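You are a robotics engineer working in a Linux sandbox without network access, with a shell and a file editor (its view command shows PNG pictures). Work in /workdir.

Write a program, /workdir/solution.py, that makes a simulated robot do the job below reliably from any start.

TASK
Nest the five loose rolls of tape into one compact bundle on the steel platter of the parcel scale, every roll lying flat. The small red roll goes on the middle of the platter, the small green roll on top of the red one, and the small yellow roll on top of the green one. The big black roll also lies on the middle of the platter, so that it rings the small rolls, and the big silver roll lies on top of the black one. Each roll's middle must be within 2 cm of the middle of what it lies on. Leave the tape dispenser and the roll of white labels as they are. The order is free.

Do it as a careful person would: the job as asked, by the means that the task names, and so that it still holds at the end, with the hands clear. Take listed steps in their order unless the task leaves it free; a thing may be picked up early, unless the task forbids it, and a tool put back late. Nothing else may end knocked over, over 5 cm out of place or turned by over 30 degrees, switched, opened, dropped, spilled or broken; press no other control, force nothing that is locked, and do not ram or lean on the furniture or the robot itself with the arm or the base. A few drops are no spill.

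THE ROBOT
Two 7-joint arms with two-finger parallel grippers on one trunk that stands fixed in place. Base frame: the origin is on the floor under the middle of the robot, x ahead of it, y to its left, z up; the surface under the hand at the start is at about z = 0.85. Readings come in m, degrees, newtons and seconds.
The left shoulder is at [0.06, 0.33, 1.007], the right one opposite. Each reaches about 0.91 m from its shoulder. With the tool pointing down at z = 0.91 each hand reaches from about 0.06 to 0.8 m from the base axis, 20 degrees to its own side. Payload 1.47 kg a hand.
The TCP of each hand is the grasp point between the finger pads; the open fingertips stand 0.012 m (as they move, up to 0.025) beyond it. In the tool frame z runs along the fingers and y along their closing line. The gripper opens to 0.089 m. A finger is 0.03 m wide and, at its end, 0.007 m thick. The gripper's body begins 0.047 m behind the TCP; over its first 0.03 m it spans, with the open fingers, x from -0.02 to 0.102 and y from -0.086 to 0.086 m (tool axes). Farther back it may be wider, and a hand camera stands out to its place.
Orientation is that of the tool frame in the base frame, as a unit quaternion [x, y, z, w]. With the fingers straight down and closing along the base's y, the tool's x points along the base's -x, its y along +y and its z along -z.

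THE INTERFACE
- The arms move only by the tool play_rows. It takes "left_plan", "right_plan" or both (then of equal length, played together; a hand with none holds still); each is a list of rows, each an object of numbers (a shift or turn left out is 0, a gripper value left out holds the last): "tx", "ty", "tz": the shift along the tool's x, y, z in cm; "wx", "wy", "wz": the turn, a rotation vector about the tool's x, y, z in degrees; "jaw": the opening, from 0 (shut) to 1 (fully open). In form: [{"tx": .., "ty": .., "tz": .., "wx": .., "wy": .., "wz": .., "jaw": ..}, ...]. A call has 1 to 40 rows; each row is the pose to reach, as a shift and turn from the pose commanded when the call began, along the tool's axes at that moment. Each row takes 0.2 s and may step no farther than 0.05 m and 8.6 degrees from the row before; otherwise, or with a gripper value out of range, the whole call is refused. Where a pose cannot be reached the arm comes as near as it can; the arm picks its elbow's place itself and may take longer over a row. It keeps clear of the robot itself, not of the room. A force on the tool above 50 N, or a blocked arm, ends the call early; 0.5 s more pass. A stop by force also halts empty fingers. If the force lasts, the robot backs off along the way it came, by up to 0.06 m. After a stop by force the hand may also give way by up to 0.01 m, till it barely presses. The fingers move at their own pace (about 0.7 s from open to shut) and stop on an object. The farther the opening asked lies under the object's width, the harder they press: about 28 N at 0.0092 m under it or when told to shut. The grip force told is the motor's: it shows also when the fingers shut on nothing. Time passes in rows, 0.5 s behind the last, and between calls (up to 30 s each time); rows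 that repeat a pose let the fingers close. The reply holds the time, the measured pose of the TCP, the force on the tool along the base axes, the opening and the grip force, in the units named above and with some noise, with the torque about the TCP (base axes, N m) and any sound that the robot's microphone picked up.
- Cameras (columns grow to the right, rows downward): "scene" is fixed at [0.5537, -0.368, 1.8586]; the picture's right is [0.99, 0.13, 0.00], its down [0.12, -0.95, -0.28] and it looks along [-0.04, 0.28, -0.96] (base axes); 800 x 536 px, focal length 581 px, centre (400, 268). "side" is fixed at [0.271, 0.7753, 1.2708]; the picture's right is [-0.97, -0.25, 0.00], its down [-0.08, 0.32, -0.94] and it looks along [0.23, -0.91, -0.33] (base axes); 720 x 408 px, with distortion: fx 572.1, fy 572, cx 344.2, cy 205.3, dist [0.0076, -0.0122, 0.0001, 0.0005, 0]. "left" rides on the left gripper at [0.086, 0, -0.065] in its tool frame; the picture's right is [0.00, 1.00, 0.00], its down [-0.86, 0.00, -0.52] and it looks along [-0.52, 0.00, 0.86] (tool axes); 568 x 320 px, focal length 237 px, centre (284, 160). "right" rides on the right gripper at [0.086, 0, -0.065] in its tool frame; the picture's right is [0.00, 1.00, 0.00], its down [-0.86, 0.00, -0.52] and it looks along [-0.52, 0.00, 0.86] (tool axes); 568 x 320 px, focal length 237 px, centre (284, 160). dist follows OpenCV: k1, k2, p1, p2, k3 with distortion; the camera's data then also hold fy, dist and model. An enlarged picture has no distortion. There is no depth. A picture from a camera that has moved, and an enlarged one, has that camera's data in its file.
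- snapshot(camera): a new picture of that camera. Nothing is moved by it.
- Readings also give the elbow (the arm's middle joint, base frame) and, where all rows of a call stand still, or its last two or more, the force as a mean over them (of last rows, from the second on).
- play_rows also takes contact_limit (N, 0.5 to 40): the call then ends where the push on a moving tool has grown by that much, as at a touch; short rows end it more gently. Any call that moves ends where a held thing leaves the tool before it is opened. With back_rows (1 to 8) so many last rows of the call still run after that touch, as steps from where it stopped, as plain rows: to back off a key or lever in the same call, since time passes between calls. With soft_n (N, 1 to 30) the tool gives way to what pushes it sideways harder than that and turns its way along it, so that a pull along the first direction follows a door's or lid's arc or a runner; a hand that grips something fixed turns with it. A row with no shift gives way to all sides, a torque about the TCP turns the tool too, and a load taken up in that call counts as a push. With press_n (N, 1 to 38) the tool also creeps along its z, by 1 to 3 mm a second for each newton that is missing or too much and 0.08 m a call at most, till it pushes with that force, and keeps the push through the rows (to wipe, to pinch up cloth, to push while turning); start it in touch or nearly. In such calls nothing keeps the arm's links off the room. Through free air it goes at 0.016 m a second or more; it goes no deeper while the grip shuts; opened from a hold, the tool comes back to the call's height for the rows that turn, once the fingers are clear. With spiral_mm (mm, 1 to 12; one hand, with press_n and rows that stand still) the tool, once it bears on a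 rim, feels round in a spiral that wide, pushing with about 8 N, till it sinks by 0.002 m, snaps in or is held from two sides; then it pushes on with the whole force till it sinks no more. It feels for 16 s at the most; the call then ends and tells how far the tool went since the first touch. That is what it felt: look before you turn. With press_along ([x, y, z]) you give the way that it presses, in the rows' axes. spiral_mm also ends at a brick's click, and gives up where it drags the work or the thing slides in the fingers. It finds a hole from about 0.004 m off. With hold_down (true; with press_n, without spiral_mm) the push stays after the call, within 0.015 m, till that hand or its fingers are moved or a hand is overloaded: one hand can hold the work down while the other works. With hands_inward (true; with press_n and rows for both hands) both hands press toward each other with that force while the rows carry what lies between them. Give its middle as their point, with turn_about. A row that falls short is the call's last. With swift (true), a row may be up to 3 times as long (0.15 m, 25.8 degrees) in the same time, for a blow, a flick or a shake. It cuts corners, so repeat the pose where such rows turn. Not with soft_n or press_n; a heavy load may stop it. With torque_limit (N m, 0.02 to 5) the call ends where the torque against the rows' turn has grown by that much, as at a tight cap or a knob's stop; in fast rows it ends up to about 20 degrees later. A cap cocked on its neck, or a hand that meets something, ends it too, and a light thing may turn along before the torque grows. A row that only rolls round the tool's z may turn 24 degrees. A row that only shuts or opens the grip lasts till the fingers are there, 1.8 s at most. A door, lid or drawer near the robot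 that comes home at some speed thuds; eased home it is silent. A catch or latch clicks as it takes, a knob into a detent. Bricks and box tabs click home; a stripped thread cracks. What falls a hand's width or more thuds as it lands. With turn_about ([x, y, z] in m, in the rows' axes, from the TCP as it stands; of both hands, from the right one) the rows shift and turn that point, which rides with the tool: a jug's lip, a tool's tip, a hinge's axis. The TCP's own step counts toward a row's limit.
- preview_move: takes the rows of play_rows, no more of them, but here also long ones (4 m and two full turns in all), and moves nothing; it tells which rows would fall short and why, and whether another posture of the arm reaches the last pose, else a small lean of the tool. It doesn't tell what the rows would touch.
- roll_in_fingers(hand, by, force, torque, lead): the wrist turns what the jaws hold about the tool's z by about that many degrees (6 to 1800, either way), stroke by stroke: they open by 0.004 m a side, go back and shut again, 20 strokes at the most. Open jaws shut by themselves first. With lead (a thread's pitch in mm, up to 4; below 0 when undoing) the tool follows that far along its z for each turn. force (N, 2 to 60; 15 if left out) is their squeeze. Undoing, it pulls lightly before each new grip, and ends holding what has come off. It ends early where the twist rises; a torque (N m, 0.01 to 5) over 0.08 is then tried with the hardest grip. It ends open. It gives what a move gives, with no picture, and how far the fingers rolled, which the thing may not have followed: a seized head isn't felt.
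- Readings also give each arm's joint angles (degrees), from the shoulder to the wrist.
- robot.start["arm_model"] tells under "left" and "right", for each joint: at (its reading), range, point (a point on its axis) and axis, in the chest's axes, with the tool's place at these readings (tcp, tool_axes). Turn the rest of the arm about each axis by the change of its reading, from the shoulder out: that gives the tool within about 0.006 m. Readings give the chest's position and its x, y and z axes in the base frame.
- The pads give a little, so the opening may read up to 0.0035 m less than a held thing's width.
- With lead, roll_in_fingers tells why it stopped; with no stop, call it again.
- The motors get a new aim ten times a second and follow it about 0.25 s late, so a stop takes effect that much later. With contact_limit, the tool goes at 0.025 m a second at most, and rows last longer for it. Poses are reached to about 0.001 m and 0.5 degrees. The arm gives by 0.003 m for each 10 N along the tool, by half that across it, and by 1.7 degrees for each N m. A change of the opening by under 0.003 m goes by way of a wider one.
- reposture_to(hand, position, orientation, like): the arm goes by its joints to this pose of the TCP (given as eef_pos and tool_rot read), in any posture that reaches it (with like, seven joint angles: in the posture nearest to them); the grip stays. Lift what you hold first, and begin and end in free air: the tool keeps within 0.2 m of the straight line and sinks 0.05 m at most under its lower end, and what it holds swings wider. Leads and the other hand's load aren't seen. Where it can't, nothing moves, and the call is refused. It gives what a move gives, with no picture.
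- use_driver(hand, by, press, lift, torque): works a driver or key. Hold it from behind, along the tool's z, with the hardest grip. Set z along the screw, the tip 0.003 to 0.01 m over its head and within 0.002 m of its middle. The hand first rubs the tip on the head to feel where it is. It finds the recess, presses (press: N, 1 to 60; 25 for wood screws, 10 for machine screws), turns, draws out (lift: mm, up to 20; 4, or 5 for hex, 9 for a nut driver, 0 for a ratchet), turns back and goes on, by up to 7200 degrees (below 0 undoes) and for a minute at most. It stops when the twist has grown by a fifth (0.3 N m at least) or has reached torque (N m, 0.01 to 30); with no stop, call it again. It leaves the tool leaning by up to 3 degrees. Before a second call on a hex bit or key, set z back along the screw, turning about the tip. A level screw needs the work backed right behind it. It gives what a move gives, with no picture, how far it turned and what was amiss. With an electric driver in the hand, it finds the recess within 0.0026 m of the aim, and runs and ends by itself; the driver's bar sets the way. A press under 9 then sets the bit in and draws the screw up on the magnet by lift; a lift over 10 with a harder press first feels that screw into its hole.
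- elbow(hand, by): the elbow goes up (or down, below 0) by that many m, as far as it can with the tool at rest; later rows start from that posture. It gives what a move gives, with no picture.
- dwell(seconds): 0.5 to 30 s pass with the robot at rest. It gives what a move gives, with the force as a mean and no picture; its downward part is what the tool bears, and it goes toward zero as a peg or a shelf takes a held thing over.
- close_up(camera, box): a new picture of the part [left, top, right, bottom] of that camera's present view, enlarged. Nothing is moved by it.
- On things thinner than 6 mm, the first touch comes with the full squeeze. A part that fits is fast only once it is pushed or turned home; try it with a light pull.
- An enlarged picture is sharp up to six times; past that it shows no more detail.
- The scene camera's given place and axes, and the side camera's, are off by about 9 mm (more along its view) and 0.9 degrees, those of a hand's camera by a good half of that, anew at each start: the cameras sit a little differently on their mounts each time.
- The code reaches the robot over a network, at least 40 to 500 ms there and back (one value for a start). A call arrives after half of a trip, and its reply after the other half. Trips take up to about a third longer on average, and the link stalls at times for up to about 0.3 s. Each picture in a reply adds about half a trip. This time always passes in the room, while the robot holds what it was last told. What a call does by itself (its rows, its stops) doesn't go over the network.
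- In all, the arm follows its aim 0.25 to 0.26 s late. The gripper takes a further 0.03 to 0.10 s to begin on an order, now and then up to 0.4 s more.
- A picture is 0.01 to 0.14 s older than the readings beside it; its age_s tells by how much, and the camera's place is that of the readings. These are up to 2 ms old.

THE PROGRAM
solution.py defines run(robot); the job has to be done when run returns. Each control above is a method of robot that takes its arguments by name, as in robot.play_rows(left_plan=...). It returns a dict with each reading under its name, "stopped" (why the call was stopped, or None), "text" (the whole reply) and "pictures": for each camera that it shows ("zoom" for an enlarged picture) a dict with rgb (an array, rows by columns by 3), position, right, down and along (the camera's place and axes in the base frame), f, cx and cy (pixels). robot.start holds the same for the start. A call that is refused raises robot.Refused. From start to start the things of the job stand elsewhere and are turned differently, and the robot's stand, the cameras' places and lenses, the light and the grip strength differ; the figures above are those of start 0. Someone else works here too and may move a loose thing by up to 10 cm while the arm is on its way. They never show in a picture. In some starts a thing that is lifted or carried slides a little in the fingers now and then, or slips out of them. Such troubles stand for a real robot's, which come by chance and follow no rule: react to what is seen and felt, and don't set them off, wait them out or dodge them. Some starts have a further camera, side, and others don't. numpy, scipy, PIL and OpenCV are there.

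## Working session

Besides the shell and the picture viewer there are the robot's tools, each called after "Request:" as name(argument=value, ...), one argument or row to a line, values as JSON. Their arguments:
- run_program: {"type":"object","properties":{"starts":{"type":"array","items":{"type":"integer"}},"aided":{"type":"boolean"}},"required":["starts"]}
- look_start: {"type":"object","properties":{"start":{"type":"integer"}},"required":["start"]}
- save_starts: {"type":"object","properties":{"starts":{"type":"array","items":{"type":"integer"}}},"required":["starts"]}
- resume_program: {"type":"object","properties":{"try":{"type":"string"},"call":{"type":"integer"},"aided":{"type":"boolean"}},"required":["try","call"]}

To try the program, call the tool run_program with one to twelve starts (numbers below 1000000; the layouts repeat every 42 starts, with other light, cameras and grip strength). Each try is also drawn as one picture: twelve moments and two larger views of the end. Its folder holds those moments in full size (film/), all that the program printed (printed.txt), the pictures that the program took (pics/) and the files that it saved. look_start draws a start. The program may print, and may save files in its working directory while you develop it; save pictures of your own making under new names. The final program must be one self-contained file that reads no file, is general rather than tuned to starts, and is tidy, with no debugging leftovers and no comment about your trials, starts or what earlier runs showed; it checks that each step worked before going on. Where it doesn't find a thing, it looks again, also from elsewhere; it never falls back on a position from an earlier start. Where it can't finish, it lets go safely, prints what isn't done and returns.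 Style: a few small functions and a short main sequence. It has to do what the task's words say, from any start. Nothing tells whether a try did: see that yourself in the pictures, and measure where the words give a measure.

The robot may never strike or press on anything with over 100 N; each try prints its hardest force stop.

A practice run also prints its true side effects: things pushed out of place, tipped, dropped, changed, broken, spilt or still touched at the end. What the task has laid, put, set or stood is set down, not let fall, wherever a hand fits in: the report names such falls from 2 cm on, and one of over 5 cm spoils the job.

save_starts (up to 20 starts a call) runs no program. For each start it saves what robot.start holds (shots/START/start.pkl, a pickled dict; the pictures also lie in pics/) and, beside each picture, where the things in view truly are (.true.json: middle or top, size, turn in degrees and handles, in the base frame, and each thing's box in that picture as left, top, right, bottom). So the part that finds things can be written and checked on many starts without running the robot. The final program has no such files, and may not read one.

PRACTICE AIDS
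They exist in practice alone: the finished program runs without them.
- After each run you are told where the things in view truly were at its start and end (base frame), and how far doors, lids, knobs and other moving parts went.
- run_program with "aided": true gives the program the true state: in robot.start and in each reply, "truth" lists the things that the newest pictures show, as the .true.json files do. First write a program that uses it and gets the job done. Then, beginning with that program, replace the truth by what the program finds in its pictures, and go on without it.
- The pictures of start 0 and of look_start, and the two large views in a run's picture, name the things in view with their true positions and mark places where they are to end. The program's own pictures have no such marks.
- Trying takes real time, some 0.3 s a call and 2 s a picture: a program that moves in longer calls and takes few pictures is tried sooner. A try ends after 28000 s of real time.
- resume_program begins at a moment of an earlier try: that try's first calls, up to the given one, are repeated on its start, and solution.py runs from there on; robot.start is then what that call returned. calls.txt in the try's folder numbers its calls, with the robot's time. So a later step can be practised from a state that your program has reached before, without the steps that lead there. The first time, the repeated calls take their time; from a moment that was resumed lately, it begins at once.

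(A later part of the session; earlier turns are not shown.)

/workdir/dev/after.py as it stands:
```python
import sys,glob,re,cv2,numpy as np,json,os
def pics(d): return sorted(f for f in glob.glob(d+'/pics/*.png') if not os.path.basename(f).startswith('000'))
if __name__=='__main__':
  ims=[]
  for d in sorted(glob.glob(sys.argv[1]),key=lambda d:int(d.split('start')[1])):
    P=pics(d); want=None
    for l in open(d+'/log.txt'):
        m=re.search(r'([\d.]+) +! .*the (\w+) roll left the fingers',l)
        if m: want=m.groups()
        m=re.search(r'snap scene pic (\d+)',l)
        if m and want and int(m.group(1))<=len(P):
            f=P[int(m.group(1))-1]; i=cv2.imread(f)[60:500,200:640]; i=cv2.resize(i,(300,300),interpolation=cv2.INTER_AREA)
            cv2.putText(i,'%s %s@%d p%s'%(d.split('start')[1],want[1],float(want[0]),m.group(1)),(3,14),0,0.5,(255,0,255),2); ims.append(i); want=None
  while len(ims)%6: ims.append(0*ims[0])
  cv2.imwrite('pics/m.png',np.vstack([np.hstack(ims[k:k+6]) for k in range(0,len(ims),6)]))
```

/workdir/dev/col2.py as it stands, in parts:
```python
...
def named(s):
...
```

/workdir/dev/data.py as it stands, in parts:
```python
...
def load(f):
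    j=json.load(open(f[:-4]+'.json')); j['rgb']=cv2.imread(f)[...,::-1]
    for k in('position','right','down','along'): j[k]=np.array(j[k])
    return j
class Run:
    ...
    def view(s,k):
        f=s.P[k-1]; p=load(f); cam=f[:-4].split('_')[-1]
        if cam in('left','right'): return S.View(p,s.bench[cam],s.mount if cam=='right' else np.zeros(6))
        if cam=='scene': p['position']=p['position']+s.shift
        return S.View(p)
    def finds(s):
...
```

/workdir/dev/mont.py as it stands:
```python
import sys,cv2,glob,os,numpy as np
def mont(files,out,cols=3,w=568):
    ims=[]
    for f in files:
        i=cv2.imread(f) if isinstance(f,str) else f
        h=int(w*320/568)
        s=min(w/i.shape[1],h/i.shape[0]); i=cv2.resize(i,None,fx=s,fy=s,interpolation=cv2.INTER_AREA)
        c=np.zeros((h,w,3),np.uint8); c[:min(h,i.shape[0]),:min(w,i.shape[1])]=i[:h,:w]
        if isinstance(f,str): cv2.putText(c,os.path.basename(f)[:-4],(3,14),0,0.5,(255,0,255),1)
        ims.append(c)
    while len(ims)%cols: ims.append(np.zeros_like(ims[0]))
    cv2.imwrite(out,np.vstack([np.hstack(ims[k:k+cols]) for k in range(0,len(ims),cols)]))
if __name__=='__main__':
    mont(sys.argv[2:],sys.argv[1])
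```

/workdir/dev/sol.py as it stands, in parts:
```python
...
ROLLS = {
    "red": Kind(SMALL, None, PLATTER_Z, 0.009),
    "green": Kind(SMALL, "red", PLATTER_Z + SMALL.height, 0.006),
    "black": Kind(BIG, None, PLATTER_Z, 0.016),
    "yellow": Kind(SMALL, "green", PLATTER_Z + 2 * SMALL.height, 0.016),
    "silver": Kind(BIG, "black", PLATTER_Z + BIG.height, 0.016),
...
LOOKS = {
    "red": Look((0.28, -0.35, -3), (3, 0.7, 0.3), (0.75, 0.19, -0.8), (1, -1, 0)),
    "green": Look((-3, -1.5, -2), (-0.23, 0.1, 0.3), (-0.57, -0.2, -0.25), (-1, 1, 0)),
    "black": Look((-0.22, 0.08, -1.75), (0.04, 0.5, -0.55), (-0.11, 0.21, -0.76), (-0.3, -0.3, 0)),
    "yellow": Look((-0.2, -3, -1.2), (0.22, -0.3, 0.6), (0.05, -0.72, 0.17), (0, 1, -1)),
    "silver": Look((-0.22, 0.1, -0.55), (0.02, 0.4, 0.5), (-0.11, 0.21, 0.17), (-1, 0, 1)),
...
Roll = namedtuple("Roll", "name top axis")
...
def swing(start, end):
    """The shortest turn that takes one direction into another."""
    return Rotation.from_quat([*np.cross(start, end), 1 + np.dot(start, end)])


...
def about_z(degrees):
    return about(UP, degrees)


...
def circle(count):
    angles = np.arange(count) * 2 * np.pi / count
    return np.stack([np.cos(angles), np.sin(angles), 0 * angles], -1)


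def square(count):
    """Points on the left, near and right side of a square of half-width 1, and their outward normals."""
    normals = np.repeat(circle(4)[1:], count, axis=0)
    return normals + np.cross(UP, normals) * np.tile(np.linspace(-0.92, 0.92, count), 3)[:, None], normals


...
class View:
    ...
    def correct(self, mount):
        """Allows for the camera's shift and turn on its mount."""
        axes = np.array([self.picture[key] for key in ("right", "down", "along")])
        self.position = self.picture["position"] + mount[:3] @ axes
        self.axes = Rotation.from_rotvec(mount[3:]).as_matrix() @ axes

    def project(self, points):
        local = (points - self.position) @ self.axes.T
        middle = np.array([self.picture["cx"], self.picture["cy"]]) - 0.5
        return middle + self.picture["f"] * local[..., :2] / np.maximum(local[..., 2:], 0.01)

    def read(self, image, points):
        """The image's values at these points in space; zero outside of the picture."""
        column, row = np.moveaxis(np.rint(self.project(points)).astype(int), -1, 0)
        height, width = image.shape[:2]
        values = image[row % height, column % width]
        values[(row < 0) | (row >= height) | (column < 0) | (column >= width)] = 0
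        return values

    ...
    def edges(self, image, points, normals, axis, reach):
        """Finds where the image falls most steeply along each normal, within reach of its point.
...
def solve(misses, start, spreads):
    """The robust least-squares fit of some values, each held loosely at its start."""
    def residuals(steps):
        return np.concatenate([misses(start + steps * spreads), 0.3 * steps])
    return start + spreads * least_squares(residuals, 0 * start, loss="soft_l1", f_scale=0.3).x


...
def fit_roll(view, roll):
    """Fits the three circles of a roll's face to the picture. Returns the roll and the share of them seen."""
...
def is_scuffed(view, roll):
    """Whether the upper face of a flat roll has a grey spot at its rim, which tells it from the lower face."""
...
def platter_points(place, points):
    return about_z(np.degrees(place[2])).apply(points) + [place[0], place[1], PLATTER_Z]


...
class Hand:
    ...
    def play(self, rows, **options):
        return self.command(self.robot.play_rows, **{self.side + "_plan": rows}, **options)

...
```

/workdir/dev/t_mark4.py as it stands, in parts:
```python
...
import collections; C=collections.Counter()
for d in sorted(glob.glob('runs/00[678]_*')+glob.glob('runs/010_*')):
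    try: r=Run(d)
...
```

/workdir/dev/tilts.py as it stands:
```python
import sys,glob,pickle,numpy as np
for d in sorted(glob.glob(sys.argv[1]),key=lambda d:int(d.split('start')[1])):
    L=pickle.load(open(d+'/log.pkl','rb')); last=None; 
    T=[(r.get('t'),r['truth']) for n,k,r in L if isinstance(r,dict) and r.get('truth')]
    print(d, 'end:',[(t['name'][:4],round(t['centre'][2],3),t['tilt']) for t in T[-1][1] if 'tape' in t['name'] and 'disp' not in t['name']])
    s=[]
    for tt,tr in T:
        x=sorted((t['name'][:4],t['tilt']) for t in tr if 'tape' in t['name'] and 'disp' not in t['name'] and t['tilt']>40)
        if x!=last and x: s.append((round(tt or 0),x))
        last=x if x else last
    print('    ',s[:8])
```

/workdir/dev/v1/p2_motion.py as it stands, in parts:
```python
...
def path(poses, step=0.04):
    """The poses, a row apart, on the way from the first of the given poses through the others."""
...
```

```bash
cd /workdir && for s in 44 47 53 58; do echo == $s; grep -E "next_grasp|INJECT|is_scuffed|! [a-z_]+ Trouble" runs/011_start$s/log.txt | grep -v "silver\|black" | sed -E 's/ +/ /g; s/\[[-0-9., ]+\] tilt [0-9.]+ err//; s/< next_grasp =//; s/cpu.*//; s/P\(\[([-0-9.]+), ([-0-9.]+), [0-9.]+\]/\1 \2/' | cut -c1-130 | uniq | awk '/is_scuffed/{printf " [%s]", $NF; next}{printf "\n%s",$0}'; echo; done; python3 dev/tilts.py 'runs/011*' | grep end
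```

```text
== 44

 23.2  (right, red( [8.7, 10.0, 0.5] ttilt 0), 0.4301 -0.054 lean 12 yaw -0), add_to_bundle)  [True]
 29.6  (right, red( [0.1, 0.4, 0.5] ttilt 0), 0.4215 -0.0636 lean 12 yaw -0), add_to_bundle)  [True]
 41.1 INJECT drop red [-0.169 0.077 0.046]
 42.5 ! add_to_bundle Trouble the red roll left the fingers (injected)
 52.7  (right, red( [8.9, 9.4, 0.5] ttilt 180), 0.4813 -0.0976 lean 12 yaw -0), add_to_bundle)  [True]
 59.1  (right, red( [0.0, 0.7, 0.5] ttilt 180), 0.4725 -0.1063 lean 12 yaw -0), add_to_bundle)  [True]
 77.9  (right, green( [10.5, 10.9, 0.5] ttilt 0), 0.522 0.1929 lean 12 yaw -0), add_to_bundle)  [True]
 82.1  (right, green( [0.1, 0.2, 0.5] ttilt 0), 0.5115 0.1822 lean 12 yaw -0), add_to_bundle)  [True]
 130.9  (right, yellow( [10.7, 12.0, 0.5] ttilt 0), 0.4078 0.2929 lean 12 yaw 40), add_to_bundle)  [True]
 135.7  (right, yellow( [-0.9, 0.1, 0.5] ttilt 0), 0.3962 0.281 lean 12 yaw 40), add_to_bundle)  [True]
 149.0 INJECT drop yellow [-0.126 0.165 0.046]
 150.5 ! add_to_bundle Trouble the yellow roll left the fingers (injected)
 167.1  (right, yellow( [10.1, 9.1, 0.5] ttilt 180), 0.5264 0.0327 lean 12 yaw -80), add_to_bundle)  [False]
 170.9  (right, yellow( [1.5, -0.9, 0.5] ttilt 180), 0.5185 0.0182 lean 0 yaw -80), set_aside)  [True]
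 189.7  (right, yellow( [1.0, -1.0, 0.5] ttilt 180), 0.5202 0.0686 lean 12 yaw -80), add_to_bundle)  [False]
 191.4  (left, yellow( [0.7, -0.9, 0.5] ttilt 180), 0.5127 0.0713 lean 57 yaw -10), turn_over)  [False]
 234.5  (left, yellow( [1.5, -3.6, 0.5] ttilt 0), 0.5165 0.0636 lean 57 yaw -10), turn_over)  [True]
 238.5  (right, yellow( [0.4, -4.6, 0.5] ttilt 0), 0.5236 0.0607 lean 12 yaw -30), add_to_bundle)  [True]
== 47

 24.5  (right, red( [-8.8, -4.4, 0.5] ttilt 0), 0.4276 -0.1854 lean 12 yaw -0), add_to_bundle)  [True]
 40.0 INJECT drop red [-0.165 0.055 0.045]
 41.5 ! add_to_bundle Trouble the red roll left the fingers (injected)
 47.5  (right, red( [-9.0, -4.7, 0.5] ttilt 180), 0.4584 -0.2217 lean 12 yaw -0), add_to_bundle)  [False]
 52.9  (left, red( [-0.4, 1.2, 0.5] ttilt 180), 0.4716 -0.2158 lean 0 yaw 0), set_aside)  [False]
 80.3  (left, red( [1.7, 0.4, -0.5] ttilt 179), 0.5187 0.0716 lean 57 yaw -10), turn_over)  [False]
 109.4 ! turn_over Trouble the red roll left the fingers
 116.2  (left, red( [-8.2, -5.8, 0.5] ttilt 0), 0.5067 0.0638 lean 57 yaw -30), turn_over)  [True]
 122.9  (right, red( [-3.0, 0.7, 0.5] ttilt 0), 0.5195 0.0667 lean 12 yaw -0), add_to_bundle)  [True]
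 145.2 ! add_to_bundle Trouble the red roll left the fingers
 152.8  (right, red( [-8.3, -5.4, 0.5] ttilt 0), 0.5304 0.0298 lean 12 yaw 60), add_to_bundle)  [True]
 178.5  (right, green( [-8.2, -5.2, 0.5] ttilt 0), 0.5335 -0.046 lean 12 yaw 60), add_to_bundle)  [True]
 192.4 ! add_to_bundle Trouble the green roll left the fingers
 204.5  (right, green( [-8.4, -5.1, 0.5] ttilt 0), 0.5421 -0.0574 lean 12 yaw -70), add_to_bundle)  [True]
 208.2  (right, green( [0.4, 0.6, 0.5] ttilt 0), 0.5509 -0.0518 lean 12 yaw -70), add_to_bundle)  [True]
 276.7  (right, yellow( [-7.9, -4.8, 0.5] ttilt 0), 0.4315 -0.0163 lean 12 yaw -20), add_to_bundle)  [True]
 291.2 INJECT drop yellow [-0.168 0.152 0.045]
 292.6 ! add_to_bundle Trouble the yellow roll left the fingers (injected)
 304.4  (right, yellow( [-8.7, -5.2, 0.5] ttilt 180), 0.5127 -0.1227 lean 12 yaw -20), add_to_bundle)  [False]
 308.6  (right, yellow( [-0.7, 1.5, 0.5] ttilt 180), 0.5249 -0.1176 lean 0 yaw -20), set_aside)  [True]
 326.3  (right, yellow( [-0.9, 1.3, 0.5] ttilt 180), 0.4824 -0.0722 lean 12 yaw -20), add_to_bundle)  [False]
 328.0  (right, yellow( [-0.9, 1.6, 0.5] ttilt 180), 0.4744 -0.0738 lean 57 yaw 20), turn_over)  [False]
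 363.2  (right, yellow( [-2.2, 1.0, 0.5] ttilt 0), 0.4742 -0.0745 lean 57 yaw 50), turn_over)  [True]
 367.4  (right, yellow( [-2.0, 0.6, 0.5] ttilt 0), 0.4799 -0.0683 lean 12 yaw 50), add_to_bundle)  [True]
== 53

 21.7  (right, red( [6.6, 5.3, 0.5] ttilt 0), 0.6273 0.0026 lean 12 yaw 60), add_to_bundle)  [True]
 38.7  (right, red( [-86.5, -12.3, 0.5] ttilt 0), 0.6195 -0.0039 lean 12 yaw 90), add_to_bundle)  [True]
 42.0  (right, red( [1.4, -1.0, 0.5] ttilt 0), 0.7086 0.0067 lean 12 yaw 30), add_to_bundle)  [True]
 55.8 INJECT drop red [0.068 0.16 0.047]
 58.0 ! add_to_bundle Trouble the red roll left the fingers (injected)
 65.6  (right, red( [6.6, 42.5, -84.5] ttilt 0), 0.6866 -0.019 lean 12 yaw 90), add_to_bundle)  [False]
 74.0  (right, red( [-0.1, 36.4, -84.5] ttilt 0), 0.6799 -0.0252 lean 12 yaw 90), set_aside)  [False]
 93.4  (left, red( [-0.4, -1.4, 0.5] ttilt 180), 0.5442 0.0951 lean 57 yaw -40), turn_over)  [False]
 116.2 ! turn_over Trouble the red roll left the fingers
 123.1  (left, red( [7.6, 6.1, 0.5] ttilt 180), 0.5511 0.1057 lean 57 yaw -40), turn_over)  [False]
 162.9  (left, red( [4.8, -0.9, 0.5] ttilt 0), 0.5504 0.1067 lean 57 yaw -40), turn_over)  [True]
 167.1  (right, red( [2.6, 1.6, 0.5] ttilt 0), 0.555 0.1046 lean 12 yaw -0), add_to_bundle)  [True]
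 197.5  (right, green( [6.2, 6.1, 0.5] ttilt 0), 0.4837 -0.0123 lean 12 yaw -70), add_to_bundle)  [True]
 212.3 INJECT drop green [-0.107 0.169 0.047]
 213.7 ! add_to_bundle Trouble the green roll left the fingers (injected)
 225.9  (right, green( [6.6, 5.7, 0.5] ttilt 180), 0.5073 0.0475 lean 12 yaw -60), add_to_bundle)  [False]
 229.8  (left, green( [-0.1, -0.2, 0.5] ttilt 180), 0.4933 0.0453 lean 57 yaw -20), turn_over)  [False]
 275.4  (left, green( [3.7, 1.4, 0.5] ttilt 0), 0.4991 0.0508 lean 57 yaw -20), turn_over)  [True]
 279.4  (right, green( [0.9, 3.2, 0.5] ttilt 0), 0.5044 0.0502 lean 12 yaw -0), add_to_bundle)  [True]
 405.8  (right, yellow( [7.6, 6.1, 0.5] ttilt 0), 0.434 0.0911 lean 12 yaw -0), add_to_bundle)  [True]
 410.0  (right, yellow( [-0.5, -0.4, 0.5] ttilt 0), 0.4259 0.0846 lean 12 yaw -0), add_to_bundle)  [True]
== 58

 21.8  (right, red( [9.0, 0.0, 0.5] ttilt 0), 0.338 -0.365 lean 0 yaw 0), set_aside)  [True]
 26.4  (right, red( [-5.6, 1.3, 0.5] ttilt 0), 0.3234 -0.3637 lean 0 yaw 0), set_aside)  [True]
 38.5 INJECT drop red [-0.169 0.035 0.046]
 40.0 ! set_aside Trouble the red roll left the fingers (injected)
 44.9  (right, red( [9.3, 1.7, 0.5] ttilt 180), 0.3096 -0.2398 lean 12 yaw -20), add_to_bundle)  [False]
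 49.8  (left, red( [-4.3, 2.7, 0.5] ttilt 180), 0.3007 -0.2383 lean 0 yaw 0), set_aside)  [False]
 78.7  (left, red( [1.7, -3.0, 0.5] ttilt 180), 0.3645 -0.0064 lean 57 yaw -30), turn_over)  [False]
 115.4  (left, red( [-0.8, -3.2, 0.5] ttilt 0), 0.359 -0.0147 lean 57 yaw -30), turn_over)  [True]
 119.7  (right, red( [-1.5, -3.2, 0.5] ttilt 0), 0.366 -0.0182 lean 12 yaw -0), add_to_bundle)  [True]
 147.7  (right, green( [11.9, 13.4, 0.5] ttilt 0), 0.3623 0.1994 lean 12 yaw -0), add_to_bundle)  [True]
 152.7  (right, green( [-5.0, 1.1, 0.5] ttilt 0), 0.3455 0.1871 lean 12 yaw -0), add_to_bundle)  [True]
 165.8 INJECT drop green [-0.085 0.171 0.046]
 167.3 ! add_to_bundle Trouble the green roll left the fingers (injected)
 182.4  (right, green( [12.1, 6.8, 0.5] ttilt 180), 0.4376 -0.0305 lean 12 yaw -70), add_to_bundle)  [False]
 186.1  (left, green( [-2.1, 5.0, 0.5] ttilt 180), 0.4167 -0.0274 lean 57 yaw -30), turn_over)  [False]
 220.3 ! turn_over Trouble the green roll did not stay on its edge
 237.5  (right, green( [13.2, 5.9, 0.5] ttilt 0), 0.4762 -0.0672 lean 0 yaw 100), set_aside)  [True]
 244.5  (right, green( [-0.1, -4.1, 0.5] ttilt 0), 0.4639 -0.0816 lean 12 yaw 90), add_to_bundle)  [True]
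 258.0 ! check_bundle Trouble the red roll has moved
 258.0 ! add_to_bundle Trouble the red roll has moved
 280.6  (right, green( [12.0, 6.6, 0.5] ttilt 0), 0.4335 -0.0207 lean 12 yaw -70), add_to_bundle)  [True]
 284.3  (right, green( [-2.0, 4.8, 0.5] ttilt 0), 0.4195 -0.0225 lean 12 yaw -70), add_to_bundle)  [True]
 359.6 ! check_bundle Trouble the green roll has moved
 359.6 ! add_to_bundle Trouble the green roll has moved
 397.1 ! check_bundle Trouble the green roll has moved
 397.1 ! add_to_bundle Trouble the green roll has moved
 435.7 ! check_bundle Trouble the green roll has moved
 435.7 ! add_to_bundle Trouble the green roll has moved
 486.6  (right, yellow( [8.8, 5.4, 0.5] ttilt 0), 0.2521 -0.0471 lean 12 yaw -20), add_to_bundle)  [True]
 490.6  (right, yellow( [-4.7, 2.6, 0.5] ttilt 0), 0.2387 -0.0499 lean 12 yaw -20), add_to_bundle)  [True]
runs/011_start44 end: [('insu', 0.917, 180), ('insu', 0.936, 0), ('duct', 0.932, 0), ('insu', 0.955, 0), ('duct', 0.98, 0)]
runs/011_start47 end: [('insu', 0.917, 0), ('insu', 0.936, 0), ('duct', 0.932, 0), ('insu', 0.955, 0), ('duct', 0.98, 0)]
runs/011_start53 end: [('insu', 0.917, 0), ('insu', 0.936, 0), ('duct', 0.932, 0), ('insu', 0.955, 0), ('duct', 0.98, 0)]
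runs/011_start58 end: [('insu', 0.917, 0), ('insu', 0.936, 0), ('duct', 0.932, 0), ('insu', 0.955, 0), ('duct', 0.98, 0)]
```

```bash
cd /workdir && L=runs/011_start58/log.txt; grep "fit_platter" $L | cut -c1-200; awk '$1>=196 && $1<=221' $L | sed -E 's/ +/ /g; s/play_rows //; s/ez.*STOP/STOP/; s/ez [0-9.]+//' | cut -c1-170; echo; awk '$1>=250 && $1<=440' $L | grep -E "find_near|find_by_pl|check_bundle T|> let_go|> take_stock" | grep -v "black(\|silver(\|yellow(" | sed -E 's/ +/ /g; s/cpu.*//' | cut -c1-130
```

```text
  17.8     < fit_platter  = ([0.508, -0.2658, 0.0154], [0.0034, 0.0082, -0.0008, -0.0211, -0.0009, 0.0214], 0.6389) cpu 0.4
 196.4 #115 left 20 P([0.4148, -0.0253, 0.9612] lean 57 yaw -30) w 0.0844 F [0.8, -0.6, 1.7] J [13, 1, 52, 149, 56, -36, -31]  
 197.3 #116 left 1 P([0.4162, -0.0277, 0.9543] lean 57 yaw -30) w 0.0844 F [-0.1, 0.5, 0.3] J [14, 4, 52, 149, 56, -38, -31]  
 197.3 #117 snap left pic 29
 197.3 < find_near = green([0.4234, -0.0388, 0.8684] tilt 0.0 err [-1.6, -2.8, -0.1] ttilt 180) cpu 0.1
 197.3 < is_scuffed = False cpu 0.0
 197.3 < approach = (left, green([0.4234, -0.0388, 0.869] tilt 0.0 err [-1.6, -2.8, 0.5] ttilt 180), P([0.4173, -0.0352, 0.8797] lean 57 yaw -30), turn_over) cpu 0.3
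 197.3 > pick_up (left, green([0.4234, -0.0388, 0.869] tilt 0.0 err [-1.6, -2.8, 0.5] ttilt 180), P([0.4173, -0.0352, 0.8797] lean 57 yaw -30), turn_over)
 200.4 #118 left 2 cl P([0.4191, -0.0358, 0.9045] lean 57 yaw -30) w 0.0844 F [0.2, 0.1, -0.8] J [17, 20, 48, 147, 48, -53, -29]  
 202.0 #119 left 1 cl P([0.4161, -0.0346, 0.8859] lean 57 yaw -30) w 0.0844 F [0.3, 0.4, 0.5] J [18, 24, 47, 148, 46, -56, -28]  
 203.1 #120 left 1 cl P([0.4177, -0.0366, 0.8797] lean 57 yaw -30) w 0.0844 F [-0.3, 0.2, 1.0] J [19, 26, 46, 147, 45, -58, -28]  
 204.9 #121 left 1 P([0.4174, -0.0362, 0.8792] lean 57 yaw -31) w 0.0602 F [-0.2, -0.2, -0.4] J [18, 27, 47, 147, 44, -58, -28]  
 205.8 #122 left 1 P([0.4191, -0.0361, 0.9047] lean 57 yaw -31) w 0.0602 F [0.1, -0.7, -0.2] J [16, 20, 49, 147, 48, -52, -30]  
 205.8 #123 snap left pic 30
 205.8 < find_near = green([0.4225, -0.0427, 0.8944] tilt 0.0 err [-1.5, -3.7, -0.1] ttilt 180) cpu 0.1
 205.8 < pick_up = True cpu 0.2
 205.8 > turn_over left
 207.0 #124 left 1 P([0.4198, -0.0357, 0.9175] lean 57 yaw -31) w 0.0602 F [-0.3, 0.2, -0.3] J [15, 16, 50, 147, 50, -49, -30]  
 211.9 #125 left 13 P([0.4415, -0.0498, 0.9045] lean 33 yaw -30) w 0.0602 F [-0.9, 0.5, 0.7] J [65, 58, -50, 53, 38, 116, -5]  
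 213.0 #126 left 1 cl P([0.4427, -0.0498, 0.9038] lean 33 yaw -30) w 0.0602 F [0.0, 0.8, 1.8] J [65, 58, -50, 54, 38, 116, -5] STOP the force on the tool changed by as mu
 214.1 #127 left 1 P([0.4417, -0.0493, 0.903] lean 33 yaw -30) w 0.0845 F [-0.7, 0.4, 1.0] J [65, 58, -50, 54, 38, 116, -5]  
 217.4 #128 left 13 P([0.4061, -0.0336, 0.8842] lean 57 yaw -30) w 0.0845 F [0.0, -1.2, -0.7] J [97, 19, -37, 154, 30, -42, 5]  
 218.9 #129 left 1 P([0.4061, -0.0336, 0.8838] lean 57 yaw -30) w 0.0 F [0.1, -0.8, 0.0] J [97, 19, -37, 154, 29, -42, 5]  
 220.3 #130 left 1 P([0.4061, -0.0336, 0.8839] lean 57 yaw -30) w 0.0839 F [-0.9, 0.3, -0.1] J [97, 19, -37, 154, 29, -42, 5]  
 220.3 ! turn_over Trouble the green roll did not stay on its edge
 220.3 > withdraw 

 254.5 < find_near = green([0.4628, -0.0839, 0.8932] tilt 0.8 err [-0.3, -4.8, -0.3] ttilt 0) 
 258.0 < find_near = green([0.5133, -0.3054, 0.9723] tilt 0.6 err [-0.7, -4.3, -0.2] ttilt 1) 
 258.0 < find_near = red([0.5134, -0.2709, 0.9267] tilt 0.3 err [-1.5, -3.9, 0.2] ttilt 0) 
 258.0 ! check_bundle Trouble the red roll has moved
 263.9 < find_near = green([0.4194, -0.0299, 0.8802] tilt 0.8 err [-0.7, -4.0, -0.3] ttilt 2) 
 266.5 > let_go right
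 269.6 < find_near = green([0.4196, -0.0298, 0.8689] tilt 1.1 err [-1.5, -3.6, 0.4] ttilt 0) 
 275.9 > take_stock 
 280.6 < find_near = red([0.5139, -0.2619, 0.9268] tilt 0.7 err [-1.1, 5.0, 0.3] ttilt 0) 
 280.6 < find_by_platter red = red([0.5139, -0.262, 0.927] tilt 0.0 err [-1.1, 5.0, 0.5] ttilt 0) 
 284.3 < find_near = green([0.419, -0.0211, 0.8689] tilt 0.6 err [-2.0, 4.8, 0.4] ttilt 0) 
 285.8 < find_near = green([0.4187, -0.0209, 0.8687] tilt 0.8 err [-2.2, 5.0, 0.2] ttilt 0) 
 293.9 < find_near = green([0.4176, -0.0215, 0.8933] tilt 1.0 err [-2.4, 5.3, -0.2] ttilt 0) 
 297.1 < find_near = green([0.4998, -0.2192, 0.9685] tilt 0.0 err [-2.2, 5.8, 0.0] ttilt 1) 
 297.1 < find_near = red([0.5134, -0.261, 0.9268] tilt 0.0 err [-1.6, 6.0, 0.3] ttilt 0) 
 300.0 < find_near = green([0.5153, -0.2619, 0.9571] tilt 0.3 err [-2.6, 5.1, 0.6] ttilt 1) 
 302.7 > let_go right
 305.5 < find_near = green([0.515, -0.2614, 0.9454] tilt 0.7 err [-1.9, 5.7, -0.1] ttilt 0) 
 331.7 > let_go left
 359.6 < find_near = green([0.5121, -0.2657, 0.9454] tilt 0.2 err [-4.8, 1.3, -0.1] ttilt 0) 
 359.6 ! check_bundle Trouble the green roll has moved
 367.0 > let_go right
 375.8 > take_stock 
 380.4 < find_near = green([0.5154, -0.2622, 0.9473] tilt 1.2 err [-1.4, 4.6, 1.8] ttilt 0) 
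 380.4 < find_by_platter green = green([0.5158, -0.2616, 0.946] tilt 0.0 err [-1.2, 5.4, 0.5] ttilt 0) 
 380.4 < find_by_platter red = red([0.5139, -0.262, 0.927] tilt 0.0 err [-1.1, 5.0, 0.5] ttilt 0) 
 397.1 < find_near = green([0.5125, -0.2644, 0.9458] tilt 0.5 err [-4.4, 2.6, 0.3] ttilt 0) 
 397.1 ! check_bundle Trouble the green roll has moved
 405.7 > let_go right
 415.7 > take_stock 
 420.2 < find_near = green([0.5157, -0.2617, 0.9464] tilt 0.2 err [-1.3, 5.3, 0.9] ttilt 0) 
 420.2 < find_by_platter green = green([0.5158, -0.2615, 0.946] tilt 0.0 err [-1.2, 5.5, 0.5] ttilt 0) 
 420.2 < find_by_platter red = red([0.5139, -0.262, 0.927] tilt 0.0 err [-1.1, 5.0, 0.5] ttilt 0) 
 435.7 < find_near = green([0.5128, -0.2643, 0.9459] tilt 0.7 err [-4.1, 2.8, 0.4] ttilt 0) 
 435.7 ! check_bundle Trouble the green roll has moved
```

```bash
cd /workdir && cat > dev/t_cal2.py <<'E'
import sys,glob,pickle; sys.path.insert(0,'dev')
from data import *
N=pickle.load(open('dev/named.pkl','rb'))
for d in sorted(glob.glob('runs/00[78]_*')+glob.glob('runs/01[01]_*'),key=lambda d:int(d.split('start')[1])%42):
    r=Run(d); n=int(d.split('start')[1])%42
    E=np.array([f['err'] for f in r.finds() if f['cam']=='right' and f['ctx'] in('approach','pick_up','lower') and np.linalg.norm(f['err'])<12])
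    l=[l for l in r.L if '< fit_platter' in l][0]
    print(d[5:],np.array(N[n]['platter'][:2]),'perr',np.round((r.place[:2]-N[n]['platter'][:2])*1000,1),round(np.degrees(r.place[2]),1),'mount',np.round(r.mount*1000).astype(int),'seen',l.split(',')[-1][1:5],'rms xy',np.round(np.sqrt((E[:,:2]**2).sum(1).mean()),1),'z',np.round(E[:,2].mean(),1))
E
python3 dev/t_cal2.py
```

```text
007_start0 [ 0.61 -0.27] perr [0.8 0. ] -0.1 mount [2 1 8 2 6 0] seen 0.73 rms xy 1.5 z 0.8
008_start42 [ 0.61 -0.27] perr [0.  1.1] -0.0 mount [ -5  -6   0  -1 -15  -9] seen 0.70 rms xy 2.1 z -1.1
010_start85 [ 0.71 -0.17] perr [-0.1  0.5] 0.3 mount [  0  -2  -2   2 -16  -4] seen 0.75 rms xy 1.0 z -0.6
007_start2 [ 0.66 -0.17] perr [0.3 0.4] -0.4 mount [-1 -1  0 -3  7  1] seen 0.70 rms xy 0.7 z -1.0
008_start44 [ 0.66 -0.17] perr [-1.3 -2.4] -0.5 mount [ -2  -3   9   3 -11  -7] seen 0.62 rms xy 1.1 z -0.6
011_start44 [ 0.66 -0.17] perr [-1.3 -1.6] -0.1 mount [ -2  -3   9   3 -14   1] seen 0.66 rms xy 1.2 z -0.3
010_start86 [ 0.66 -0.17] perr [ 0.4 -0.3] -0.1 mount [  1   1 -11  -4   3  -6] seen 0.67 rms xy 1.7 z -0.1
007_start3 [ 0.66 -0.22] perr [-0.5 -0.3] -0.0 mount [ 1 -4  2  0  0 -6] seen 0.80 rms xy 1.1 z -0.8
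010_start87 [ 0.66 -0.22] perr [ 0.2 -1. ] 0.2 mount [ 3  2 -2  9  2  2] seen 0.73 rms xy 1.6 z 1.3
008_start46 [ 0.71 -0.17] perr [-0.4 -1.2] -0.3 mount [  3  -4  -3   0   1 -10] seen 0.73 rms xy 0.7 z -0.6
010_start88 [ 0.71 -0.17] perr [0.  0.6] 0.1 mount [  1   2   7   7 -12   2] seen 0.70 rms xy 2.0 z -0.4
008_start47 [ 0.71 -0.27] perr [-1.4  0.8] 0.1 mount [-6 -1  2  8 -8 -1] seen 0.71 rms xy 2.1 z -0.6
007_start5 [ 0.71 -0.27] perr [-1.1 -0.7] -0.2 mount [-1 -4 -4 -2  0 -9] seen 0.75 rms xy 1.1 z -1.2
011_start47 [ 0.71 -0.27] perr [-0.9  0.8] 0.1 mount [ -8  -2   2   8 -12  -1] seen 0.74 rms xy 2.1 z -0.9
007_start6 [ 0.61 -0.17] perr [0.1 1.2] 0.5 mount [-1 -2 -5 12 -2 10] seen 0.81 rms xy 1.1 z 0.8
008_start48 [ 0.61 -0.17] perr [0.1 1. ] 0.0 mount [-2 -3 -8 12  0 -4] seen 0.80 rms xy 1.6 z -0.3
008_start49 [ 0.61 -0.27] perr [-0.3 -0.4] -0.2 mount [ -4   1  -4  -7  -6 -13] seen 0.74 rms xy 1.3 z 0.6
007_start7 [ 0.61 -0.27] perr [-0.7  0.8] -0.0 mount [-5  0  7  4 11  6] seen 0.76 rms xy 1.6 z 0.2
008_start50 [ 0.61 -0.22] perr [-0.4  1.4] 0.2 mount [ -6  -3   8   6 -10   3] seen 0.76 rms xy 2.3 z -0.5
007_start8 [ 0.61 -0.22] perr [-1.1  0.6] 0.3 mount [ -4   0  -7   3 -17   8] seen 0.78 rms xy 1.7 z -0.1
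007_start9 [ 0.66 -0.27] perr [0.2 0.6] -0.2 mount [ 4 -2  3  7  0  0] seen 0.75 rms xy 1.8 z 0.5
007_start10 [ 0.66 -0.22] perr [-0.1  0.6] 0.0 mount [-3 -4 -1 -4 -3 -5] seen 0.80 rms xy 0.9 z 0.3
008_start53 [ 0.61 -0.22] perr [-0.4 -0.8] -0.3 mount [-2  2 -4  6 -9 -3] seen 0.74 rms xy 0.7 z 0.4
007_start11 [ 0.61 -0.22] perr [-0.5 -0.3] 0.4 mount [ -3   1   2  -5 -20   4] seen 0.71 rms xy 0.9 z -0.5
011_start53 [ 0.61 -0.22] perr [-0.5 -1.1] -0.2 mount [ -2   1  -4   7 -11  -2] seen 0.74 rms xy 0.7 z 0.7
010_start96 [ 0.71 -0.22] perr [-2.   0.2] -0.1 mount [ -5   0 -16  10  -5 -10] seen 0.74 rms xy 1.3 z -0.2
008_start55 [ 0.66 -0.17] perr [-1.  -1.4] -0.0 mount [ 4  3 -1  5 -3 10] seen 0.76 rms xy 1.1 z -1.1
010_start97 [ 0.66 -0.17] perr [0.7 0.3] 0.4 mount [-4  3  0 12  2  9] seen 0.76 rms xy 1.2 z 0.2
007_start14 [ 0.66 -0.17] perr [-1.  -1.5] -0.2 mount [ 1  0  2 -2  4  7] seen 0.68 rms xy 1.2 z -0.3
010_start99 [ 0.66 -0.17] perr [-0.2  1.1] 0.3 mount [ -7  -4  -2  -1 -15   0] seen 0.77 rms xy 2.4 z -0.3
007_start16 [ 0.51 -0.27] perr [-2.  -0.8] -0.5 mount [  0   2  -3  -2 -16 -11] seen 0.75 rms xy 1.6 z -0.9Traceback (most recent call last):
  File "/workdir/dev/t_cal2.py", line 8, in <module>
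    print(d[5:],np.array(N[n]['platter'][:2]),'perr',np.round((r.place[:2]-N[n]['platter'][:2])*1000,1),round(np.degrees(r.place[2]),1),'mount',np.round(r.mount*1000).astype(int),'seen',l.split(',')[-1][1:5],'rms xy',np.round(np.sqrt((E[:,:2]**2).sum(1).mean()),1),'z',np.round(E[:,2].mean(),1))
                                                                                                                                                                                                                                           ~^^^^^^
IndexError: too many indices for array: array is 1-dimensional, but 2 were indexed
```

```bash
cd /workdir && sed -i "s/    l=\[l for l in r.L if '< fit_platter'/    if not len(E): E=np.zeros((1,3))\n&/" dev/t_cal2.py && python3 dev/t_cal2.py | tail -10; cat > dev/t_cal3.py <<'E'
import sys,glob,pickle; sys.path.insert(0,'dev')
from data import *
from mont import mont
r=Run(sys.argv[1]); ims=[]
sides,normals=S.square(40)
for k in (2,3,4):
    v=r.view(k); i=np.ascontiguousarray(v.picture['rgb'][...,::-1])
    g=(np.clip(v.greyness*2+0.2,0,1)*255).astype(np.uint8); g=cv2.cvtColor(g,cv2.COLOR_GRAY2BGR)
    for p in v.project(S.platter_points(r.place,S.PLATTER_HALF*sides)):
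        if abs(p).max()<2000: cv2.circle(g,tuple(int(round(x)) for x in p),1,(0,0,255),-1)
    ims.append((i,g))
mont([a for a,b in ims]+[b for a,b in ims],'pics/m.png')
E
python3 dev/t_cal3.py runs/011_start58
```

```text
007_start16 [ 0.51 -0.27] perr [-2.  -0.8] -0.5 mount [  0   2  -3  -2 -16 -11] seen 0.75 rms xy 1.6 z -0.9
008_start58 [ 0.51 -0.27] perr [-2.  4.] 0.8 mount [  3   8  -1 -21  -1  20] seen 0.64 rms xy 0.0 z 0.0
011_start58 [ 0.51 -0.27] perr [-2.   4.2] 0.9 mount [  3   8  -1 -21  -1  21] seen 0.63 rms xy 5.6 z 0.9
010_start58 [ 0.51 -0.27] perr [-2.   4.1] 0.7 mount [  4   8  -1 -21   0  19] seen 0.65 rms xy 5.0 z 0.1
008_start59 [ 0.61 -0.22] perr [0.1 0.3] 0.0 mount [ -1  -2   0 -13  -6   4] seen 0.79 rms xy 0.9 z 0.1
010_start101 [ 0.61 -0.22] perr [0.2 0.3] -0.1 mount [-7  0 -7  0 -9 -2] seen 0.82 rms xy 1.2 z 0.2
010_start102 [ 0.66 -0.22] perr [-0.8  0.9] 0.1 mount [  2   2  -1  -2  -4 -10] seen 0.75 rms xy 1.4 z -0.2
008_start61 [ 0.66 -0.27] perr [-0.6 -0.2] 0.1 mount [  0   1 -11   3 -11   7] seen 0.72 rms xy 1.1 z -0.0
010_start103 [ 0.66 -0.27] perr [-0.8  0.7] 0.1 mount [-1  1  3  0  6  1] seen 0.67 rms xy 1.8 z -0.2
010_start61 [ 0.66 -0.27] perr [-0.5 -0.2] 0.1 mount [  0   2 -11   2 -11   8] seen 0.71 rms xy 1.6 z 0.2
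```

View /workdir/pics/m.png

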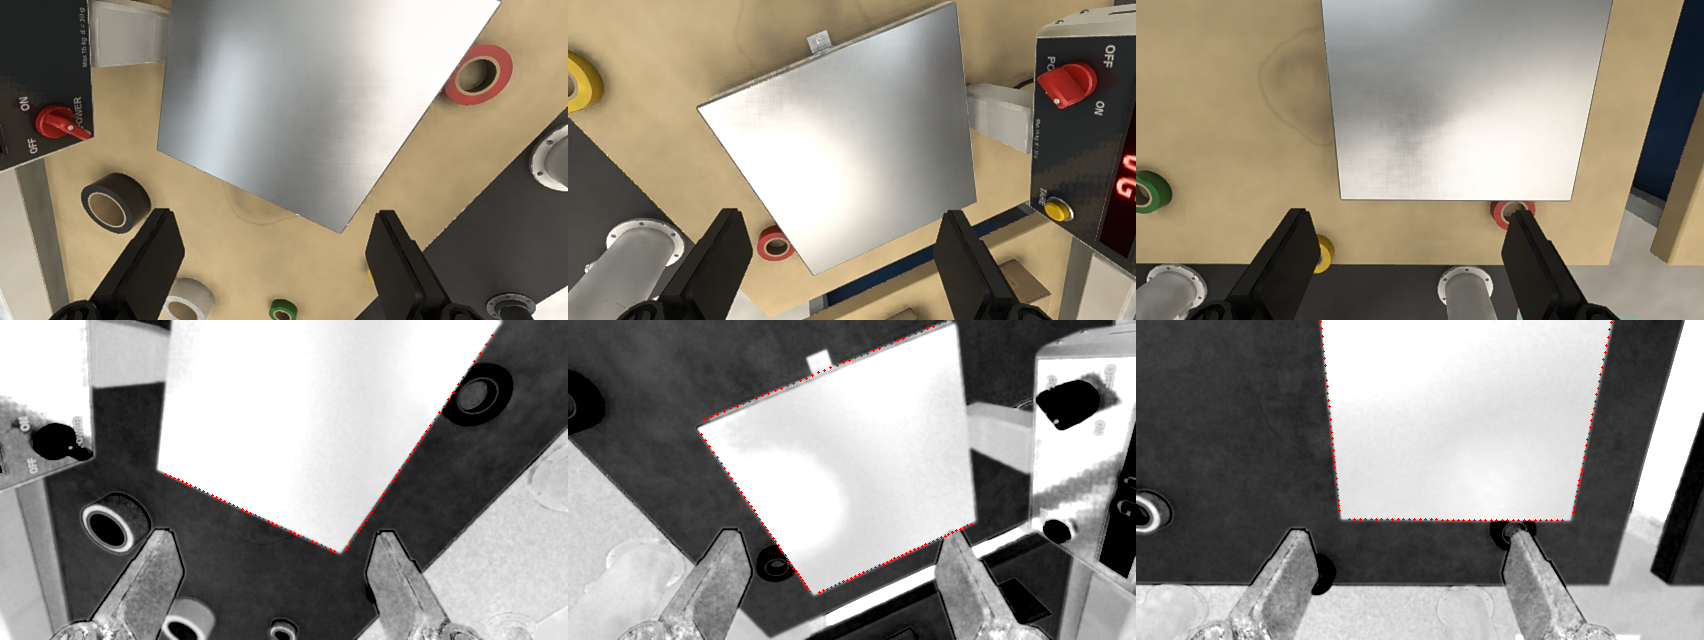

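```bash
cd /workdir && cat > dev/t_cal4.py <<'E'
import sys,glob,pickle; sys.path.insert(0,'dev')
from data import *
N=pickle.load(open('dev/named.pkl','rb'))
def fit(views,place,over,half,spread=1):
    sides,normals=S.square(40)
    def misses(values):
        for view in views: view.correct(values[3:])
        return np.concatenate([miss(S.platter_points(values,half*sides[k])) for miss,k in zip(found,keep)])
    values=np.array([*place,*np.zeros(6)])
    for reach in (0.05,0.02,0.008,0.003,0.002):
        points,outward=S.platter_points(values,half*sides),S.about_z(np.degrees(values[2])).apply(normals)
        keep=[((points-v.position)*outward).sum(1)>over for v in views]
        found=[v.edges(v.greyness,points[k],outward[k],S.UP,reach) for v,k in zip(views,keep)]
        values=S.solve(misses,values,np.array([0.03,0.03,0.1,0.004,0.004,0.008,0.007,0.007,0.007]))
    return values[:3],values[3:],(abs(misses(values))<0.7).sum()/(len(sides)*len(views))
V=[(-1,.148),(0.06,.148),(0.06,.149),(0.06,.150),(0.06,.147)]
R=[]
for d in sorted(glob.glob('runs/00[78]_*')+glob.glob('runs/010_*'),key=lambda d:int(d.split('start')[1])%42):
    r=Run(d); n=int(d.split('start')[1])%42
    F=[f for f in r.finds() if f['cam']=='right' and f['ctx'] in('approach','lower') and np.linalg.norm(f['err'])<12 and f['tilt']<3]
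    if not F: continue
    F=F[::max(1,len(F)//8)]; views=[r.view(f['k']) for f in F]
    rough=r.place-np.r_[r.shift[:2],0]; row=[]
    for over,half in V:
        r.mount=np.zeros(6)
        place,mount,seen=fit([r.view(k) for k in(2,3,4)],rough,over,half); E=[]
        for f,v in zip(F,views):
            v.correct(mount); roll,_=S.fit_roll(v,S.Roll(f['name'],f['top'],S.UP)); E.append((roll.top-f['top'])*1000+f['err'])
        E=np.array(E); row.append([np.linalg.norm(place[:2]-N[n]['platter'][:2])*1000,np.sqrt((E[:,:2]**2).sum(1).mean()),abs(E[:,2].mean()),seen,*mount*1000])
    R.append(row)
R=np.array(R)
for k,v in enumerate(V): print(v,'platter mean/max',R[:,k,0].mean().round(2),R[:,k,0].max().round(1),'xy',R[:,k,1].mean().round(2),R[:,k,1].max().round(1),'z',R[:,k,2].mean().round(2),R[:,k,2].max().round(1),'seen',R[:,k,3].min().round(2),R[:,k,4:].mean(0).round(1))
E
time python3 dev/t_cal4.py
```

```text
(-1, 0.148) platter mean/max 1.14 4.5 xy 1.43 4.9 z 0.49 1.4 seen 0.63 [-1.2 -0.4 -1.5  1.2 -4.7 -0.3]
(0.06, 0.148) platter mean/max 1.22 2.8 xy 1.24 2.7 z 0.45 1.3 seen 0.59 [-1.2 -1.  -1.7  2.4 -4.8  1. ]
(0.06, 0.149) platter mean/max 1.16 2.8 xy 1.3 2.8 z 1.66 3.0 seen 0.59 [-1.2 -0.1 -3.4  1.3 -4.8  0.6]
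(0.06, 0.15) platter mean/max 1.15 2.8 xy 1.4 3.0 z 3.36 4.7 seen 0.59 [-1.3  0.7 -5.   0.2 -4.9  0.2]
(0.06, 0.147) platter mean/max 1.32 2.8 xy 1.23 2.7 z 1.75 2.9 seen 0.59 [-1.2 -1.8 -0.1  3.7 -4.8  1.3]
real	3m47.428s
user	3m41.930s
sys	0m0.605s
```

```bash
cd /workdir && cat > dev/t_mark5.py <<'E'
import sys,glob; sys.path.insert(0,'dev')
from data import *
import collections; C=collections.defaultdict(list)
def depth(view, roll):
    size = S.ROLLS[roll.name].size
    radii = np.linspace(size.core, size.radius, 12)[:, None, None]
    rings = view.read(view.rgb, roll.top + radii * S.swing(S.UP,roll.axis).apply(S.circle(120))) @ S.LOOKS[roll.name].contrast
    rim = S.ndimage.uniform_filter1d(rings[8:10].mean(0) / np.maximum(rings[3:6].mean(0), 0.01), 3, mode="wrap")
    return rim.min()/np.median(rim)
for d in sorted(glob.glob('runs/00[78]_*')+glob.glob('runs/01[01]_*')):
    r=Run(d)
    for f in r.finds():
        if f['ctx']=='pick_up' and f['name'] in('red','green','yellow') and (f['ttilt']<20 or f['ttilt']>160) and np.linalg.norm(f['err'])<15:
            v=r.view(f['k']); roll,_=S.fit_roll(v,S.Roll(f['name'],f['top'],S.UP))
            C[f['name'],f['ttilt']>90].append(depth(v,roll))
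for k in sorted(C): m=np.sort(C[k]); print(k,len(m),m[:4].round(2),np.median(m).round(2),m[-4:].round(2))
E
python3 dev/t_mark5.py; for s in 44 47 53 58; do awk '/> turn_over/{f=1} /[<!] turn_over/{f=0} f' runs/011_start$s/log.txt | grep -o "ez [0-9.]*" | sort | head -1; done; awk '/> turn_over/{f=1} /[<!] turn_over/{f=0} f' runs/011_start53/log.txt | tail -19 | sed -E 's/ +/ /g; s/play_rows //; s/STOP.*/STOP/' | cut -c1-150
```

```text
('green', False) 54 [0.21 0.44 0.52 0.54] 0.66 [0.71 0.72 0.72 0.77]
('green', True) 5 [0.77 0.79 0.8  0.83] 0.8 [0.79 0.8  0.83 0.84]
('red', False) 49 [-0.05  0.01  0.26  0.37] 0.59 [0.63 0.66 0.66 0.66]
('red', True) 12 [0.65 0.66 0.69 0.7 ] 0.76 [0.79 0.8  0.81 0.83]
('yellow', False) 52 [0.37 0.38 0.42 0.42] 0.58 [0.65 0.65 0.65 0.66]
('yellow', True) 9 [0.5  0.57 0.64 0.67] 0.72 [0.73 0.77 0.81 0.86]
ez 1.12
ez 1.13
ez 1.11
ez 1.06
 255.2 #151 left 13 P([0.5171, 0.0386, 0.9077] lean 33 yaw -20) w 0.0614 F [0.7, -0.4, -0.3] J [50, 57, -45, 51, 35, 116, -4] ez 1.13 
 256.4 #152 left 1 cl P([0.5175, 0.039, 0.893] lean 33 yaw -20) w 0.0614 F [-0.1, -0.1, -0.2] J [50, 57, -45, 53, 34, 114, -5] ez 1.14 
 257.2 #153 left 1 cl P([0.5175, 0.039, 0.8892] lean 33 yaw -20) w 0.0614 F [0.0, -0.8, -1.3] J [51, 57, -45, 54, 34, 113, -5] ez 1.13 
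 258.3 #154 left 1 cl P([0.5176, 0.0389, 0.8886] lean 33 yaw -20) w 0.0614 F [-0.2, -0.1, 0.2] J [51, 57, -45, 54, 34, 113, -5] ez 1.13 STOP
 259.5 #155 left 1 P([0.5176, 0.0389, 0.8885] lean 33 yaw -20) w 0.0841 F [-0.7, 0.7, -0.2] J [51, 57, -45, 54, 34, 113, -5] ez 1.13 
 262.8 #156 left 13 P([0.4828, 0.0526, 0.8842] lean 57 yaw -21) w 0.0841 F [-0.2, 1.4, 0.5] J [88, 20, -45, 155, 18, -41, 11] ez 1.27 
 264.3 #157 left 1 P([0.4829, 0.0526, 0.8847] lean 57 yaw -21) w 0.0606 F [0.7, 0.4, 0.3] J [87, 20, -44, 155, 18, -42, 12] ez 1.27 
 265.1 #158 left 1 P([0.4824, 0.0529, 0.9006] lean 57 yaw -21) w 0.0606 F [0.4, 0.1, -0.4] J [90, 16, -47, 155, 21, -39, 6] ez 1.28 
 268.6 #159 left 13 P([0.5055, 0.0452, 0.9194] lean 33 yaw -20) w 0.0597 F [-0.1, -0.1, 0.1] J [55, 56, -53, 57, 37, 116, -8] ez 1.15 
 270.6 #160 left 1 cl P([0.506, 0.046, 0.8823] lean 33 yaw -20) w 0.0597 F [-0.2, -0.1, -0.2] J [58, 58, -54, 61, 39, 112, -10] ez 1.14 
 271.5 #161 left 1 cl P([0.5054, 0.0455, 0.8784] lean 33 yaw -20) w 0.0597 F [-0.8, -0.3, 0.1] J [58, 58, -54, 62, 39, 112, -10] ez 1.13 
 272.6 #162 left 1 cl P([0.5058, 0.0458, 0.877] lean 33 yaw -20) w 0.0597 F [0.4, 0.2, 0.1] J [58, 58, -54, 62, 39, 111, -10] ez 1.14 STOP
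 272.6 > let_go left
 273.7 #163 left 1 P([0.5058, 0.0457, 0.877] lean 33 yaw -20) w 0.0731 F [0.2, -0.3, -0.8] J [58, 58, -54, 62, 39, 111, -10] ez 1.14 
 274.5 #164 left 1 P([0.5052, 0.0457, 0.9071] lean 33 yaw -20) w 0.0731 F [-0.3, 0.8, -0.7] J [56, 56, -54, 59, 38, 115, -8] ez 1.14 
 275.4 #165 left 1 P([0.5038, 0.045, 0.9479] lean 33 yaw -20) w 0.0731 F [-0.6, 0.7, -0.3] J [54, 54, -53, 53, 37, 120, -7] ez 1.15 
 275.4 #166 snap left pic 35
 275.4 < find_near = green([0.5049, 0.0487, 0.8683] tilt 0.7 err [2.8, 1.8, -0.2] ttilt 0) cpu 0.1
 275.4 < let_go = None cpu 0.1
```

```bash
cd /workdir && cat > dev/t_mark6.py <<'E'
import sys,glob,pickle; sys.path.insert(0,'dev')
from data import *
from mont import mont
O=[]; ims=[]
for d in sorted(glob.glob('runs/00[678]_*')+glob.glob('runs/01[01]_*')):
    r=Run(d)
    for f in r.finds():
        if f['ctx']=='approach' and f['name'] in('red','green','yellow') and f['tilt']<6 and (f['ttilt']<5 or f['ttilt']>175) and np.linalg.norm(f['err'])<15:
            v=r.view(f['k']); roll=S.Roll(f['name'],f['top'],S.UP); size=S.SMALL
            O.append(dict(f,d=d,img=v.read(v.rgb,roll.top+np.linspace(size.core,size.radius,12)[:,None,None]*S.circle(120))))
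            if S.is_scuffed(v,roll)==(f['ttilt']>90):
                c=v.project(roll.top).astype(int); ims.append(cv2.resize(v.picture['rgb'][max(c[1]-80,0):c[1]+80,max(c[0]-140,0):c[0]+140,::-1],None,fx=2,fy=2))
pickle.dump(O,open('dev/marks.pkl','wb'))
mont(ims,'pics/m.png',cols=4,w=420)
E
python3 dev/t_mark6.py
```

```text
(no output)
```

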